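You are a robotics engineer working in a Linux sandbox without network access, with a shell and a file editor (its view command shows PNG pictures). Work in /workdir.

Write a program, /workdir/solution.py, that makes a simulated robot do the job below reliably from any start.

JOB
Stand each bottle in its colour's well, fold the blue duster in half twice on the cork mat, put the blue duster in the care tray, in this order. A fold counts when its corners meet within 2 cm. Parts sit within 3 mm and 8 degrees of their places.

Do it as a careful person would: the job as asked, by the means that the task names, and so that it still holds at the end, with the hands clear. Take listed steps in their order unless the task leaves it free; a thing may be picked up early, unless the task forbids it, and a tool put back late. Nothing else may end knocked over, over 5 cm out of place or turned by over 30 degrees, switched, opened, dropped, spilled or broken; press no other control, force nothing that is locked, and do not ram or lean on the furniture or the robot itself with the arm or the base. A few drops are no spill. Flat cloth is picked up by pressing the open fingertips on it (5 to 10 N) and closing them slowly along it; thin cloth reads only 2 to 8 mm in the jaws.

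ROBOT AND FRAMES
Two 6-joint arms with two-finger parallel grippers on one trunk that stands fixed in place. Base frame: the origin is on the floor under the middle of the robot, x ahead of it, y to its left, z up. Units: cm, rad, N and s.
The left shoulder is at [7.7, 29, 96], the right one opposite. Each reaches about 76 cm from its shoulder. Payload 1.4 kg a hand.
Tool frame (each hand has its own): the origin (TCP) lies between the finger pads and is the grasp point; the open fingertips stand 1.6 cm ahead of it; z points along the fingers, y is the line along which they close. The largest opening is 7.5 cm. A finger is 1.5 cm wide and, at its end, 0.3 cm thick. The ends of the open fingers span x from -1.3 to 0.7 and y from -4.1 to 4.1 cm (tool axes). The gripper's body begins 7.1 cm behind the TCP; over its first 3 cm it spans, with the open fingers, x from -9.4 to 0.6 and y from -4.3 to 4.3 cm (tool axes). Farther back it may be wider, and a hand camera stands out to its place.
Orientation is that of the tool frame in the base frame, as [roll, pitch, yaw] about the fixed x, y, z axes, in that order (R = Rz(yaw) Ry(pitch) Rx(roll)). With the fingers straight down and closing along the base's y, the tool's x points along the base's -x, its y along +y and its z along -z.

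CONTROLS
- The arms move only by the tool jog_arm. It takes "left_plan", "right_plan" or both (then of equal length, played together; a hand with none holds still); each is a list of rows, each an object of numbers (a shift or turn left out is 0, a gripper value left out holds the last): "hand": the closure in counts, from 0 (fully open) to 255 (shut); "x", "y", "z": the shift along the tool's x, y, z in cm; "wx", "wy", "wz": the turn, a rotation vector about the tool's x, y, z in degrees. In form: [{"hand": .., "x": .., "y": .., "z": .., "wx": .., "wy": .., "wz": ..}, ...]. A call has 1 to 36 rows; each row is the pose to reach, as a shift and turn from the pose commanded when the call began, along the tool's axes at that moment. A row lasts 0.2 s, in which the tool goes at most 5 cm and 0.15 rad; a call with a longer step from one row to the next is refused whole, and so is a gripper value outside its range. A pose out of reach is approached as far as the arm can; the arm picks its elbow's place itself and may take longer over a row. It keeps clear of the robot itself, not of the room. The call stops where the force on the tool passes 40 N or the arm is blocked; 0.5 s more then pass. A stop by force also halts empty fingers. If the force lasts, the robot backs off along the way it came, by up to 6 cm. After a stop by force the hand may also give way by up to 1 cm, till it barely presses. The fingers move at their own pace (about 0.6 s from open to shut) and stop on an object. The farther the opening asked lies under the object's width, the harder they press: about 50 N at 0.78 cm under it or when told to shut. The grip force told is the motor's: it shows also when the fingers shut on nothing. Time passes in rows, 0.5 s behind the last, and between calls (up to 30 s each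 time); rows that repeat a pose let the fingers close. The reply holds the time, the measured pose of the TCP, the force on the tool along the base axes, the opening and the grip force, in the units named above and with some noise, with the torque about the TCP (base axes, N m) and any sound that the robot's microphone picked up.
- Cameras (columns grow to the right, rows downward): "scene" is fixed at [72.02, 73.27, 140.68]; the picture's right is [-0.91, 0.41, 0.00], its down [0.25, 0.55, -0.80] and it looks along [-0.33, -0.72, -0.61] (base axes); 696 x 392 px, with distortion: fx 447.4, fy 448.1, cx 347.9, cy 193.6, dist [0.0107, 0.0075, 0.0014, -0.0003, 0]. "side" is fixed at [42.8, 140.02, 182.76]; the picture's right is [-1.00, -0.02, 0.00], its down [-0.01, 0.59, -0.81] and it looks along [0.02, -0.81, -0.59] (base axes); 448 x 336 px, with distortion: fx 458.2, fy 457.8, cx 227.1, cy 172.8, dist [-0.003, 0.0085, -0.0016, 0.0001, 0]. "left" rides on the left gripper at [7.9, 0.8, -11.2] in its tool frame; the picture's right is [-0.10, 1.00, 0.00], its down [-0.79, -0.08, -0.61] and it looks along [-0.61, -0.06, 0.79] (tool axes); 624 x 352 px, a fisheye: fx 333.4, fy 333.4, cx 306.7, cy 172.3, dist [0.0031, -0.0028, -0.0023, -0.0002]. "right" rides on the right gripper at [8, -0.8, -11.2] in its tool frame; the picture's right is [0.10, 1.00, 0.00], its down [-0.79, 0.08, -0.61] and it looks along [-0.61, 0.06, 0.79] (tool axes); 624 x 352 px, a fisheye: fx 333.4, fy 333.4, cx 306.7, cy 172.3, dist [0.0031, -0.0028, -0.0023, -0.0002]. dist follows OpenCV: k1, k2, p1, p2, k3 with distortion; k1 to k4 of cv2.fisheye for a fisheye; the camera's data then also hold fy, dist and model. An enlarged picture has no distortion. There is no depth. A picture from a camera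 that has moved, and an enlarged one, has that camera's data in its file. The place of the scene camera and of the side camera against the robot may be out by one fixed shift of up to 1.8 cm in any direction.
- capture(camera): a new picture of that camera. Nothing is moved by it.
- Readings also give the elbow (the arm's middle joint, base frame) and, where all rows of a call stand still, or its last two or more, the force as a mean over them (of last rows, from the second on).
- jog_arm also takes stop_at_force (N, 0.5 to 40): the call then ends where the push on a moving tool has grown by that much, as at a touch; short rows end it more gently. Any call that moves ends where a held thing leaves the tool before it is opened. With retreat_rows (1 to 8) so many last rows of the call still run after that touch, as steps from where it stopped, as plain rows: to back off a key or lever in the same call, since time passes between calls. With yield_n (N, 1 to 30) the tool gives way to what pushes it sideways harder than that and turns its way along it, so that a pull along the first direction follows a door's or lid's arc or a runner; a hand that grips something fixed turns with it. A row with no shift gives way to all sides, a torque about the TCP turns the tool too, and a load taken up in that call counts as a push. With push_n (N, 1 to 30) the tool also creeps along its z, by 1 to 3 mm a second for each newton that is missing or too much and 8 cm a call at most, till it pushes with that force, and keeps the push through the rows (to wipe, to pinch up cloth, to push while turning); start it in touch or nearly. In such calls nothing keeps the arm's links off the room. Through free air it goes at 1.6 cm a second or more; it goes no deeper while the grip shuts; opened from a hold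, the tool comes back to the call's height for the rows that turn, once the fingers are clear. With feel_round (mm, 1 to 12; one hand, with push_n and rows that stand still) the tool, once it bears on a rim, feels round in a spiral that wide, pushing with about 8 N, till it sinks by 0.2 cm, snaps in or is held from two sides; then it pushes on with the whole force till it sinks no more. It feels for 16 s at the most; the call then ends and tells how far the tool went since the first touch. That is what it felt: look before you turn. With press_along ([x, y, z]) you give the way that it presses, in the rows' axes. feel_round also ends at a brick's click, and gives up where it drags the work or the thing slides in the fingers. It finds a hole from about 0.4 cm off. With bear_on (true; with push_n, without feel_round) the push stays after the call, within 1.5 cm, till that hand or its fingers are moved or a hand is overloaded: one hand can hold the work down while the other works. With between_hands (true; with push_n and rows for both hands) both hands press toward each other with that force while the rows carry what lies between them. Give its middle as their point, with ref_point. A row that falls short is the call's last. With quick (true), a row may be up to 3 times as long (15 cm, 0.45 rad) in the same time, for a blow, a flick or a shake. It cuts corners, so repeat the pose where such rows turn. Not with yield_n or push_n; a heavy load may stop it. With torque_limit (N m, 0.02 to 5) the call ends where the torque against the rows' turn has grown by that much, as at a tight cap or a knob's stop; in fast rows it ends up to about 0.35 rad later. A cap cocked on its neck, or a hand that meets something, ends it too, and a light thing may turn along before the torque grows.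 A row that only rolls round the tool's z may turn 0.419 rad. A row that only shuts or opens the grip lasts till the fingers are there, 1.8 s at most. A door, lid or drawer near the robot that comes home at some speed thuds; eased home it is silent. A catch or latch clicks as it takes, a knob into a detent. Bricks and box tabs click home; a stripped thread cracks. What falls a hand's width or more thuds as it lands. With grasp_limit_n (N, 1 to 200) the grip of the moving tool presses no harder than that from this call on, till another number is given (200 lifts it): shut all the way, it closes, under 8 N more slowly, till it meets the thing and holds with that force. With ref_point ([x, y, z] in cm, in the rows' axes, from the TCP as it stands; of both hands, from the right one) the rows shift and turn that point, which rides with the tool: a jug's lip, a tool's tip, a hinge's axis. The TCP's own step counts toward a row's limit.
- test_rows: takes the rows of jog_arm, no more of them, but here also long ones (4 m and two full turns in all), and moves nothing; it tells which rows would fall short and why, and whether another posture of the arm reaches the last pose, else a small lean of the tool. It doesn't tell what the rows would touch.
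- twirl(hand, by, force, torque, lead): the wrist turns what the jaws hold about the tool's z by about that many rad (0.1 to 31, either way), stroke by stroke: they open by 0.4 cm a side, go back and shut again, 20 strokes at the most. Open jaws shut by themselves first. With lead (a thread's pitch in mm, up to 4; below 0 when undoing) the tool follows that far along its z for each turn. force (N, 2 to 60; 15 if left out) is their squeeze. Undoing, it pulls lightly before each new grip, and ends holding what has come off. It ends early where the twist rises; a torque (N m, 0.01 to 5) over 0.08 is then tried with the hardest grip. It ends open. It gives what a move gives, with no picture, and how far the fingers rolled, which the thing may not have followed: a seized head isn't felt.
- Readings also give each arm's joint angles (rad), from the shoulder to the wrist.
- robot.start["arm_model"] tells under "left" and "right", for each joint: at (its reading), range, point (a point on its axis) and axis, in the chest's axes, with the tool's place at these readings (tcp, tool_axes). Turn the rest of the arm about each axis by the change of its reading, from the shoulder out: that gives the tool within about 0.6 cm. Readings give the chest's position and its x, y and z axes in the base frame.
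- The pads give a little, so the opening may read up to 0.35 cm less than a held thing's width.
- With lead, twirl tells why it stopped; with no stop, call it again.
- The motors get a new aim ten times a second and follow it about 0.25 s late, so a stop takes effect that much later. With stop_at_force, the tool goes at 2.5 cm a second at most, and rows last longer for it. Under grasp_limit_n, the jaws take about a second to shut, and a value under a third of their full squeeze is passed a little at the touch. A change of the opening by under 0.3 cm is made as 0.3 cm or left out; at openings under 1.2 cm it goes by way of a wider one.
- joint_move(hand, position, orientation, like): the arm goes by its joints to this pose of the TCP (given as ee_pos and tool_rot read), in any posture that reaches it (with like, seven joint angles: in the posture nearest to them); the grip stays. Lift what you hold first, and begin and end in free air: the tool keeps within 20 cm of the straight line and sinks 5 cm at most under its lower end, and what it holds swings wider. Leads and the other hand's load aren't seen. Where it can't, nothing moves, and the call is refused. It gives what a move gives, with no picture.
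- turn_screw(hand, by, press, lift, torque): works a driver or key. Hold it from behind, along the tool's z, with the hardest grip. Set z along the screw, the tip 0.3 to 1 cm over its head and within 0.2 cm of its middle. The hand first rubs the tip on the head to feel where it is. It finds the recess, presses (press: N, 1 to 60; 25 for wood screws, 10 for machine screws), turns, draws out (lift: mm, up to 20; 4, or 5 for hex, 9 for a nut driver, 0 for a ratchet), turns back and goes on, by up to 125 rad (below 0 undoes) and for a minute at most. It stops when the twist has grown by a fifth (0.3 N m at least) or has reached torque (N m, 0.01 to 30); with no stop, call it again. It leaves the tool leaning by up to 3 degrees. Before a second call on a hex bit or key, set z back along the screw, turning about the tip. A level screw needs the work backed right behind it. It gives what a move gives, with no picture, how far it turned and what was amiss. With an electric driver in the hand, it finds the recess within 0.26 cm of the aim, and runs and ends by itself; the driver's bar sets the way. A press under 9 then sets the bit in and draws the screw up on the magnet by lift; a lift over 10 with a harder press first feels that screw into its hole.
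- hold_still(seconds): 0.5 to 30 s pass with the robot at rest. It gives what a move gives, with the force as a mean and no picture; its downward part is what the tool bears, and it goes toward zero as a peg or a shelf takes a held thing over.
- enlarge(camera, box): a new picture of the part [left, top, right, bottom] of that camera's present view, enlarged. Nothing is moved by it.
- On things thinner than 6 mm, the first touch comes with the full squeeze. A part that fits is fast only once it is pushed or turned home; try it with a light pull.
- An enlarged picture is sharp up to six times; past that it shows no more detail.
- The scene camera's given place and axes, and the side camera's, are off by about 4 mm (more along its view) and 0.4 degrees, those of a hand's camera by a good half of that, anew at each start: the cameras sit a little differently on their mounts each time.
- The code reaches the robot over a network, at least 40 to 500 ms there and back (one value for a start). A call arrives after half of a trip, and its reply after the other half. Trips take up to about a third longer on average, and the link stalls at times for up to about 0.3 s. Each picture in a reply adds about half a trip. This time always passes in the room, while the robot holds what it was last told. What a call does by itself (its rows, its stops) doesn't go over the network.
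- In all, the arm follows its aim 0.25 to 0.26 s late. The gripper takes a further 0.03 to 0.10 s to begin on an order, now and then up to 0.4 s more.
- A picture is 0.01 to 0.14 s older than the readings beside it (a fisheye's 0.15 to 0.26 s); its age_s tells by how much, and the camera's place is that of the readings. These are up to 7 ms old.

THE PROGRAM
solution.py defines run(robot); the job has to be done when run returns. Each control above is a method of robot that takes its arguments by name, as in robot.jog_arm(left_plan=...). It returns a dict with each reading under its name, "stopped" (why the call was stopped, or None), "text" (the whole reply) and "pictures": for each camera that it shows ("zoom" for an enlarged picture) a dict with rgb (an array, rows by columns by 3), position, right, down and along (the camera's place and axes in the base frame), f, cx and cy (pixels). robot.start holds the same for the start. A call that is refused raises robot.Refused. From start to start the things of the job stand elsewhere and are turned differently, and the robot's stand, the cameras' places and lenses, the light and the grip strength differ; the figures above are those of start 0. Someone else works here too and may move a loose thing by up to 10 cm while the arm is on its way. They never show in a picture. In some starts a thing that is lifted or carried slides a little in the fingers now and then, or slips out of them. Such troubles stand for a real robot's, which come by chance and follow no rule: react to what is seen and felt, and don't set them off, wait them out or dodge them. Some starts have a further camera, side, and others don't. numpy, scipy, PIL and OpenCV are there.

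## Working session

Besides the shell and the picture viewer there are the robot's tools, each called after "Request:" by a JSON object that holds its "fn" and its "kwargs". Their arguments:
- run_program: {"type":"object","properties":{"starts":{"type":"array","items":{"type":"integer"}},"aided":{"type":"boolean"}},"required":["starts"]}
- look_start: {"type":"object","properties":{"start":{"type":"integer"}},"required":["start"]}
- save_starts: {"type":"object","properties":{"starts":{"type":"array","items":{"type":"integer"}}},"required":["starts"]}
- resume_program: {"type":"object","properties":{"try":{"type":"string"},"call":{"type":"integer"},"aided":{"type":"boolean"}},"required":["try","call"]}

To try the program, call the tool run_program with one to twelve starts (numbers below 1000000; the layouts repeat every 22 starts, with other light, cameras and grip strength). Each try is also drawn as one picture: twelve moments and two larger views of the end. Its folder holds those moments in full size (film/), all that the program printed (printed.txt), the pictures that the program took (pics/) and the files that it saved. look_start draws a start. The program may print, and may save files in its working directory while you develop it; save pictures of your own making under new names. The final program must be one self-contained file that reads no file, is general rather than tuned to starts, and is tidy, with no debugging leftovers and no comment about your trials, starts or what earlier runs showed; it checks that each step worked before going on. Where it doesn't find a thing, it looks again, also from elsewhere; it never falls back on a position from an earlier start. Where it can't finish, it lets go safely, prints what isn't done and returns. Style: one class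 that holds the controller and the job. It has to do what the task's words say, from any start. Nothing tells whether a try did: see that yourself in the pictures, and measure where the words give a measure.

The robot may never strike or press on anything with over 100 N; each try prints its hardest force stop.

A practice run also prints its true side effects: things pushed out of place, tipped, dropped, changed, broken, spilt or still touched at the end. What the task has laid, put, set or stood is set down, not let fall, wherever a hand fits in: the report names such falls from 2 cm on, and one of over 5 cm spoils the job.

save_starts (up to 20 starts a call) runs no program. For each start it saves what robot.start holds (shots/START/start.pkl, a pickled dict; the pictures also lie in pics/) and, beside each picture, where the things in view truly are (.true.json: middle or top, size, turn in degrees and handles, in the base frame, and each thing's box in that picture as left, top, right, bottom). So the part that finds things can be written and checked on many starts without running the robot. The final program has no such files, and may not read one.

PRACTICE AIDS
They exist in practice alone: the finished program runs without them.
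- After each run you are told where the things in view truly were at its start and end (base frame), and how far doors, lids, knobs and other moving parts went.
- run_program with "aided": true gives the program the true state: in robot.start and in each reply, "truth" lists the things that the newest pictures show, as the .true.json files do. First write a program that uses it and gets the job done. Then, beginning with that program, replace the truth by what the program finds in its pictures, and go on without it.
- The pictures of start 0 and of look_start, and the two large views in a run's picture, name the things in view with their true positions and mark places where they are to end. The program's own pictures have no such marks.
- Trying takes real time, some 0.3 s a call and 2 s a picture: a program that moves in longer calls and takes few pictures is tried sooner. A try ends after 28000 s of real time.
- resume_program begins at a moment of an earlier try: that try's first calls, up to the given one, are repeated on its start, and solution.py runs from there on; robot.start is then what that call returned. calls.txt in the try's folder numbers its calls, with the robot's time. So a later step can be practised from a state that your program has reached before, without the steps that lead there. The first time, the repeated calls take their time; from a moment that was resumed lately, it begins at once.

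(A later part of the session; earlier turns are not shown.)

Request:
{"fn": "run_program", "kwargs": {"starts": [232,233,234,235,236,237,238,239,240,241,246,250], "aided": true}}

```text
start 232: the program ran to its end; ended at 863 s after 530 calls; force stops 0; side effects: none; picture: runs/095_start232/film.png
truly, at the start (base frame, cm): polish bottle middle [54.6, -2.7, 79.4], turned -129.0 degrees; fret oil bottle middle [47.8, -3.9, 79.4], turned 174.0 degrees; cleaner bottle middle [40.3, -4.4, 79.4], turned 106.0 degrees; blue duster middle [47.2, 23.7, 76.5], its own corners [[51.3, 25.5, 74.4], [42.5, 30.7, 74.4], [46.4, 31.8, 81.7], [44.3, 12.4, 74.4]], 21% lying open; cork mat top [48.0, 22.5, 74.3], turned -90.0 degrees; care tray top [39.0, -20.0, 74.6], turned -90.0 degrees; care tray middle [42.0, -20.0, 75.5], turned -90.0 degrees
truly, at the end (base frame, cm): polish bottle middle [54.1, -12.0, 80.0], turned -140.0 degrees; fret oil bottle middle [53.8, -19.3, 80.0], turned -150.0 degrees; cleaner bottle middle [53.6, -26.8, 80.0], turned 70.0 degrees; blue duster middle [36.7, -18.4, 75.1], its own corners [[41.9, -10.4, 75.9], [42.2, -10.4, 74.7], [44.0, -11.7, 75.2], [41.2, -10.2, 75.5]], 27% lying open; cork mat top [48.0, 22.5, 74.3], turned -90.0 degrees; care tray top [39.2, -18.8, 74.6], turned -92.0 degrees; care tray middle [42.2, -18.9, 75.5], turned -92.0 degrees; red plug middle [37.0, 54.2, 74.6], turned 90.0 degrees

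start 233: the program ran to its end; ended at 326 s after 172 calls; force stops 1, the hardest at 40 N; side effects: none; picture: runs/095_start233/film.png
truly, at the start (base frame, cm): polish bottle middle [37.4, -14.7, 79.4], turned 4.0 degrees; fret oil bottle middle [52.3, -12.8, 79.4], turned -172.0 degrees; cleaner bottle middle [30.8, -11.7, 79.4], turned 24.0 degrees; blue duster middle [51.5, 7.7, 76.3], its own corners [[54.6, 10.9, 74.4], [46.7, 15.8, 74.7], [55.6, 12.8, 74.6], [47.2, -3.6, 74.5]], 21% lying open; cork mat top [53.0, 12.5, 74.3], turned -90.0 degrees; care tray top [44.0, -30.0, 74.6], turned -90.0 degrees; care tray middle [47.0, -30.0, 75.5], turned -90.0 degrees
truly, at the end (base frame, cm): polish bottle middle [37.4, -14.7, 79.4], turned 4.0 degrees; fret oil bottle middle [52.3, -12.8, 79.4], turned -172.0 degrees; cleaner bottle middle [30.8, -11.7, 79.4], turned 24.0 degrees; blue duster middle [51.5, 7.7, 76.3], its own corners [[54.6, 10.9, 74.4], [46.7, 15.8, 74.7], [55.6, 12.8, 74.6], [47.2, -3.6, 74.5]], 21% lying open; cork mat top [53.0, 12.5, 74.3], turned -90.0 degrees; care tray top [44.7, -29.7, 74.6], turned -89.0 degrees; yellow plug middle [37.2, 45.2, 74.6], turned 90.0 degrees; red plug middle [42.0, 44.2, 74.6], turned 90.0 degrees; green plug middle [46.8, 47.6, 74.6], turned 90.0 degrees; care tray middle [47.7, -29.6, 75.5], turned -89.0 degrees; white plug middle [51.6, 45.0, 74.6], turned 90.0 degrees
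in its well")
job.Unfinished: a bottle could not be stood in its well

start 234: the program ran to its end; ended at 882 s after 495 calls; force stops 0; side effects: none; picture: runs/095_start234/film.png
truly, at the start (base frame, cm): polish bottle middle [32.2, -8.8, 79.4], turned 15.0 degrees; fret oil bottle middle [52.9, -9.5, 79.4], turned -7.0 degrees; cleaner bottle middle [44.7, -7.7, 79.4], turned 56.0 degrees; blue duster middle [46.1, 13.6, 76.4], its own corners [[50.7, 15.3, 74.4], [42.5, 20.6, 74.4], [40.8, 18.9, 78.8], [47.3, -0.2, 74.4]], 25% lying open; cork mat top [53.0, 17.5, 74.3], turned -90.0 degrees; care tray top [44.0, -25.0, 74.6], turned -90.0 degrees; care tray middle [47.0, -25.0, 75.5], turned -90.0 degrees
truly, at the end (base frame, cm): polish bottle middle [58.6, -17.6, 80.0], turned -12.0 degrees; fret oil bottle middle [58.6, -25.0, 80.0], turned 31.0 degrees; cleaner bottle middle [58.7, -32.4, 80.0], turned 22.0 degrees; blue duster middle [42.2, -22.8, 75.3], its own corners [[47.8, -15.0, 75.4], [47.8, -15.2, 75.6], [47.6, -15.0, 76.3], [47.2, -14.7, 75.9]], 25% lying open; cork mat top [53.0, 17.5, 74.3], turned -90.0 degrees; care tray top [44.0, -25.0, 74.6], turned -90.0 degrees; care tray middle [47.0, -25.0, 75.5], turned -90.0 degrees; yellow plug middle [37.2, 50.2, 74.6], turned 90.0 degrees; red plug middle [42.0, 49.2, 74.6], turned 90.0 degrees

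start 235: the program ran to its end; ended at 760 s after 441 calls; force stops 0; side effects: ck cloth is still touched; picture: runs/095_start235/film.png
truly, at the start (base frame, cm): polish bottle middle [47.1, -18.9, 79.4], turned 166.0 degrees; fret oil bottle middle [59.4, -19.2, 79.4], turned 62.0 degrees; cleaner bottle middle [24.8, -18.8, 79.4], turned -129.0 degrees; blue duster middle [46.0, 4.2, 76.0], its own corners [[48.8, 6.9, 74.4], [40.2, 7.9, 74.4], [49.1, 10.4, 79.1], [49.4, -7.8, 74.5]], 22% lying open; cork mat top [48.0, 7.5, 74.3], turned -90.0 degrees; care tray top [39.0, -35.0, 74.6], turned -90.0 degrees; care tray middle [42.0, -35.0, 75.5], turned -90.0 degrees; red plug middle [37.0, 39.2, 74.6], turned 90.0 degrees; yellow plug middle [32.2, 40.2, 74.6], turned 90.0 degrees
truly, at the end (base frame, cm): polish bottle middle [53.6, -27.7, 80.0], turned 153.0 degrees; fret oil bottle middle [53.6, -35.0, 80.0], turned -14.0 degrees; cleaner bottle middle [53.6, -42.4, 80.0], turned -175.0 degrees; blue duster middle [55.3, -0.5, 75.8], its own corners [[58.5, -15.2, 79.2], [51.5, 6.7, 75.2], [61.3, 17.2, 74.5], [59.7, -10.2, 79.2]], 41% lying open; cork mat top [48.0, 7.5, 74.3], turned -90.0 degrees; care tray top [39.0, -35.0, 74.6], turned -90.0 degrees; care tray middle [42.0, -35.0, 75.5], turned -90.0 degrees; white plug middle [46.6, 40.0, 74.6], turned 90.0 degrees; green plug middle [41.8, 42.6, 74.6], turned 90.0 degrees; red plug middle [37.0, 39.2, 74.6], turned 90.0 degrees; yellow plug middle [32.2, 40.2, 74.6], turned 90.0 degrees
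")
job.Unfinished: the duster could not be folded and put in the tray

start 236: the program ran to its end; ended at 792 s after 433 calls; force stops 0; side effects: none; picture: runs/095_start236/film.png
truly, at the start (base frame, cm): polish bottle middle [52.6, -3.1, 79.4], turned -98.0 degrees; fret oil bottle middle [37.1, -4.1, 79.4], turned 11.0 degrees; cleaner bottle middle [44.2, -3.8, 79.4], turned 116.0 degrees; blue duster middle [54.2, 18.0, 76.3], its own corners [[59.6, 19.0, 74.4], [55.2, 26.8, 74.4], [60.2, 17.6, 75.7], [44.8, 6.4, 74.4]], 22% lying open; cork mat top [58.0, 22.5, 74.3], turned -90.0 degrees; care tray top [49.0, -20.0, 74.6], turned -90.0 degrees; care tray middle [52.0, -20.0, 75.5], turned -90.0 degrees
truly, at the end (base frame, cm): polish bottle middle [63.7, -12.6, 80.0], turned -89.0 degrees; fret oil bottle middle [63.6, -19.9, 80.0], turned -13.0 degrees; cleaner bottle middle [63.6, -27.3, 80.0], turned 107.0 degrees; blue duster middle [52.1, 18.7, 74.6], its own corners [[65.9, 33.9, 75.1], [66.6, 5.8, 75.7], [38.2, 3.2, 75.2], [38.6, 31.3, 75.6]], 93% lying open; cork mat top [58.0, 22.5, 74.3], turned -90.0 degrees; care tray top [49.0, -19.9, 74.6], turned -90.0 degrees; red plug middle [47.0, 54.2, 74.6], turned 90.0 degrees; yellow plug middle [42.2, 55.2, 74.6], turned 90.0 degrees; white plug middle [56.6, 55.0, 74.6], turned 90.0 degrees; green plug middle [51.8, 57.6, 74.6], turned 90.0 degrees; care tray middle [52.0, -19.9, 75.5], turned -90.0 degrees
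")
job.Unfinished: the duster could not be folded and put in the tray

start 237: the program ran to its end; ended at 763 s after 473 calls; force stops 0; side effects: none; picture: runs/095_start237/film.png
truly, at the start (base frame, cm): polish bottle middle [37.1, -14.0, 79.4], turned -10.0 degrees; fret oil bottle middle [28.0, -13.9, 79.4], turned -158.0 degrees; cleaner bottle middle [61.5, -16.4, 79.4], turned 113.0 degrees; blue duster middle [40.6, 10.2, 76.4], its own corners [[44.6, 11.1, 74.4], [39.6, 18.0, 74.4], [47.0, 10.7, 76.2], [36.8, -2.2, 74.5]], 22% lying open; cork mat top [48.0, 12.5, 74.3], turned -90.0 degrees; care tray top [39.0, -30.0, 74.6], turned -90.0 degrees; care tray middle [42.0, -30.0, 75.5], turned -90.0 degrees
truly, at the end (base frame, cm): polish bottle middle [53.6, -22.7, 80.0], turned -18.0 degrees; fret oil bottle middle [53.6, -30.1, 80.0], turned 152.0 degrees; cleaner bottle middle [53.6, -37.4, 80.0], turned 67.0 degrees; blue duster middle [47.6, 7.0, 74.5], its own corners [[60.5, -8.9, 74.9], [61.3, 19.3, 75.7], [36.6, 22.0, 77.5], [34.7, -1.4, 74.4]], 89% lying open; cork mat top [48.0, 12.5, 74.3], turned -90.0 degrees; care tray top [39.0, -30.0, 74.6], turned -90.0 degrees; red plug middle [37.0, 44.2, 74.6], turned 90.0 degrees; yellow plug middle [32.2, 45.2, 74.6], turned 90.0 degrees; care tray middle [42.0, -30.0, 75.5], turned -90.0 degrees; white plug middle [46.6, 45.0, 74.6], turned 90.0 degrees; green plug middle [41.8, 47.6, 74.6], turned 90.0 degrees
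")
job.Unfinished: the duster could not be folded and put in the tray

start 238: the program ran to its end; ended at 791 s after 496 calls; force stops 0; side effects: ck cloth is still touched; picture: runs/095_start238/film.png
truly, at the start (base frame, cm): polish bottle middle [35.4, -18.9, 79.4], turned -163.0 degrees; fret oil bottle middle [41.8, -18.8, 79.4], turned 172.0 degrees; cleaner bottle middle [28.0, -18.3, 79.4], turned -113.0 degrees; blue duster middle [49.5, 3.9, 76.6], its own corners [[53.9, 5.4, 74.6], [49.0, 10.6, 74.4], [55.8, 6.7, 77.8], [46.4, -9.2, 74.4]], 22% lying open; cork mat top [48.0, 7.5, 74.3], turned -90.0 degrees; care tray top [39.0, -35.0, 74.6], turned -90.0 degrees; care tray middle [42.0, -35.0, 75.5], turned -90.0 degrees
truly, at the end (base frame, cm): polish bottle middle [53.7, -27.7, 80.0], turned -179.0 degrees; fret oil bottle middle [53.6, -35.1, 80.0], turned 93.0 degrees; cleaner bottle middle [53.7, -42.4, 80.0], turned -156.0 degrees; blue duster middle [51.1, 4.7, 75.3], its own corners [[57.5, -11.9, 76.7], [55.5, 13.7, 75.9], [58.0, 15.1, 76.2], [34.8, 0.4, 74.4]], 57% lying open; cork mat top [48.0, 7.5, 74.3], turned -90.0 degrees; care tray top [39.0, -35.0, 74.6], turned -90.0 degrees; care tray middle [42.0, -35.0, 75.5], turned -90.0 degrees; white plug middle [46.6, 40.0, 74.6], turned 90.0 degrees; red plug middle [37.0, 39.2, 74.6], turned 90.0 degrees; green plug middle [41.8, 42.6, 74.6], turned 90.0 degrees; yellow plug middle [32.2, 40.2, 74.6], turned 90.0 degrees
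")
job.Unfinished: the duster could not be folded and put in the tray

start 239: the program ran to its end; ended at 790 s after 507 calls; force stops 0; side effects: none; picture: runs/095_start239/film.png
truly, at the start (base frame, cm): polish bottle middle [33.6, -3.5, 79.4], turned -52.0 degrees; fret oil bottle middle [52.3, -1.8, 79.4], turned 9.0 degrees; cleaner bottle middle [24.5, -3.8, 79.4], turned -41.0 degrees; blue duster middle [44.4, 25.3, 76.4], its own corners [[47.7, 28.5, 74.4], [40.0, 30.8, 74.4], [48.0, 30.7, 74.9], [48.5, 12.3, 74.5]], 19% lying open; cork mat top [43.0, 22.5, 74.3], turned -90.0 degrees; care tray top [34.0, -20.0, 74.6], turned -90.0 degrees; care tray middle [37.0, -20.0, 75.5], turned -90.0 degrees
truly, at the end (base frame, cm): polish bottle middle [49.2, -11.5, 80.0], turned -78.0 degrees; fret oil bottle middle [48.8, -18.8, 80.0], turned 45.0 degrees; cleaner bottle middle [48.3, -26.2, 80.0], turned -110.0 degrees; blue duster middle [47.6, 20.6, 74.6], its own corners [[34.9, 5.9, 74.4], [36.1, 29.6, 74.4], [59.0, 37.2, 74.4], [64.1, 8.8, 74.4]], 91% lying open; cork mat top [43.0, 22.5, 74.3], turned -90.0 degrees; care tray top [34.2, -17.9, 74.6], turned -94.0 degrees; care tray middle [37.2, -18.1, 75.5], turned -94.0 degrees; red plug middle [32.0, 54.2, 74.6], turned 90.0 degrees; white plug middle [41.6, 55.0, 74.6], turned 90.0 degrees; yellow plug middle [27.2, 55.2, 74.6], turned 90.0 degrees; green plug middle [36.8, 57.6, 74.6], turned 90.0 degrees
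")
job.Unfinished: the duster could not be folded and put in the tray

start 240: the program ran to its end; ended at 753 s after 516 calls; force stops 0; side effects: none; picture: runs/095_start240/film.png
truly, at the start (base frame, cm): polish bottle middle [40.3, -14.2, 79.4], turned 17.0 degrees; fret oil bottle middle [48.3, -11.7, 79.4], turned -45.0 degrees; cleaner bottle middle [28.4, -13.1, 79.4], turned -23.0 degrees; blue duster middle [50.0, 11.2, 76.3], its own corners [[53.4, 14.2, 74.4], [45.3, 21.1, 74.4], [52.9, 16.3, 79.3], [49.7, -0.6, 74.4]], 21% lying open; cork mat top [43.0, 12.5, 74.3], turned -90.0 degrees; care tray top [34.0, -30.0, 74.6], turned -90.0 degrees; care tray middle [37.0, -30.0, 75.5], turned -90.0 degrees
truly, at the end (base frame, cm): polish bottle middle [48.6, -22.7, 80.0], turned -1.0 degrees; fret oil bottle middle [48.6, -30.0, 80.0], turned -10.0 degrees; cleaner bottle middle [48.6, -37.4, 80.0], turned -69.0 degrees; blue duster middle [44.3, 7.7, 74.6], its own corners [[51.3, 22.0, 75.6], [51.1, 21.9, 75.3], [49.9, -6.7, 75.6], [51.0, -7.1, 75.4]], 50% lying open; cork mat top [43.0, 12.5, 74.3], turned -90.0 degrees; care tray top [34.0, -30.0, 74.6], turned -90.0 degrees; care tray middle [37.0, -30.0, 75.5], turned -90.0 degrees; red plug middle [32.0, 44.2, 74.6], turned 90.0 degrees; white plug middle [41.6, 45.0, 74.6], turned 90.0 degrees; yellow plug middle [27.2, 45.2, 74.6], turned 90.0 degrees; green plug middle [36.8, 47.6, 74.6], turned 90.0 degrees
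")
job.Unfinished: the duster could not be folded and put in the tray

start 241: the program ran to its end; ended at 926 s after 589 calls; force stops 0; side effects: ck cloth is still touched; picture: runs/095_start241/film.png
truly, at the start (base frame, cm): polish bottle middle [36.7, -16.1, 79.4], turned 9.0 degrees; fret oil bottle middle [56.8, -18.7, 79.4], turned 40.0 degrees; cleaner bottle middle [46.0, -18.0, 79.4], turned 161.0 degrees; blue duster middle [64.0, 3.7, 75.8], its own corners [[68.5, 5.3, 74.4], [62.2, 11.3, 74.4], [55.9, 7.1, 74.4], [61.5, -8.9, 74.4]], 28% lying open; cork mat top [58.0, 7.5, 74.3], turned -90.0 degrees; care tray top [49.0, -35.0, 74.6], turned -90.0 degrees; care tray middle [52.0, -35.0, 75.5], turned -90.0 degrees
truly, at the end (base frame, cm): polish bottle middle [63.6, -27.7, 80.0], turned -15.0 degrees; fret oil bottle middle [63.6, -34.9, 80.0], turned -16.0 degrees; cleaner bottle middle [63.6, -42.3, 80.0], turned 131.0 degrees; blue duster middle [46.5, -2.7, 76.5], its own corners [[35.1, 3.4, 74.4], [47.4, -5.4, 74.4], [62.5, -2.3, 84.4], [52.3, -5.4, 74.6]], 40% lying open; cork mat top [58.0, 7.5, 74.3], turned -90.0 degrees; care tray top [49.0, -35.0, 74.6], turned -90.0 degrees; yellow plug middle [42.2, 40.2, 74.6], turned 90.0 degrees; red plug middle [47.0, 39.2, 74.6], turned 90.0 degrees; green plug middle [51.8, 42.6, 74.6], turned 90.0 degrees; care tray middle [52.0, -35.0, 75.5], turned -90.0 degrees; white plug middle [56.6, 40.0, 74.6], turned 90.0 degrees
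")
job.Unfinished: the duster could not be folded and put in the tray

start 246: the program ran to its end; ended at 827 s after 548 calls; force stops 0; side effects: none; picture: runs/095_start246/film.png
truly, at the start (base frame, cm): polish bottle middle [37.4, -1.9, 79.4], turned 148.0 degrees; fret oil bottle middle [57.1, -3.9, 79.4], turned -33.0 degrees; cleaner bottle middle [44.4, -4.2, 79.4], turned -89.0 degrees; blue duster middle [61.3, 23.6, 76.3], its own corners [[66.2, 26.1, 74.7], [57.7, 30.4, 74.4], [67.0, 19.7, 77.0], [62.8, 12.9, 74.4]], 22% lying open; cork mat top [58.0, 22.5, 74.3], turned -90.0 degrees; care tray top [49.0, -20.0, 74.6], turned -90.0 degrees; care tray middle [52.0, -20.0, 75.5], turned -90.0 degrees
truly, at the end (base frame, cm): polish bottle middle [63.6, -12.6, 80.0], turned 125.0 degrees; fret oil bottle middle [63.6, -20.0, 80.0], turned -12.0 degrees; cleaner bottle middle [63.6, -27.4, 80.0], turned -119.0 degrees; blue duster middle [47.9, -19.3, 75.4], its own corners [[54.9, -13.3, 75.6], [52.9, -13.1, 77.2], [54.2, -11.9, 75.4], [55.0, -12.0, 75.1]], 25% lying open; cork mat top [58.0, 22.5, 74.3], turned -90.0 degrees; care tray top [49.0, -20.0, 74.6], turned -90.0 degrees; care tray middle [52.0, -20.0, 75.5], turned -90.0 degrees

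start 250: the program ran to its end; ended at 792 s after 446 calls; force stops 0; side effects: none; picture: runs/095_start250/film.png
truly, at the start (base frame, cm): polish bottle middle [38.1, -13.1, 79.4], turned -179.0 degrees; fret oil bottle middle [50.8, -12.9, 79.4], turned -22.0 degrees; cleaner bottle middle [30.2, -11.8, 79.4], turned 33.0 degrees; blue duster middle [52.9, 13.8, 75.9], its own corners [[55.2, 16.8, 74.4], [46.4, 18.3, 74.7], [55.8, 18.8, 75.4], [56.6, 1.2, 74.5]], 22% lying open; cork mat top [53.0, 12.5, 74.3], turned -90.0 degrees; care tray top [44.0, -30.0, 74.6], turned -90.0 degrees; care tray middle [47.0, -30.0, 75.5], turned -90.0 degrees
truly, at the end (base frame, cm): polish bottle middle [58.6, -22.6, 80.0], turned 162.0 degrees; fret oil bottle middle [58.6, -29.9, 80.0], turned 63.0 degrees; cleaner bottle middle [58.6, -37.3, 80.0], turned -10.0 degrees; blue duster middle [47.0, 8.5, 74.5], its own corners [[32.9, -6.6, 75.1], [32.7, 21.2, 75.3], [61.1, 23.7, 74.4], [60.8, -3.9, 75.4]], 97% lying open; cork mat top [53.0, 12.5, 74.3], turned -90.0 degrees; care tray top [44.0, -30.0, 74.6], turned -90.0 degrees; red plug middle [42.0, 44.2, 74.6], turned 90.0 degrees; yellow plug middle [37.2, 45.2, 74.6], turned 90.0 degrees; care tray middle [47.0, -30.0, 75.5], turned -90.0 degrees; white plug middle [51.6, 45.0, 74.6], turned 90.0 degrees; green plug middle [46.8, 47.6, 74.6], turned 90.0 degrees
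")
job.Unfinished: the duster could not be folded and put in the tray
```

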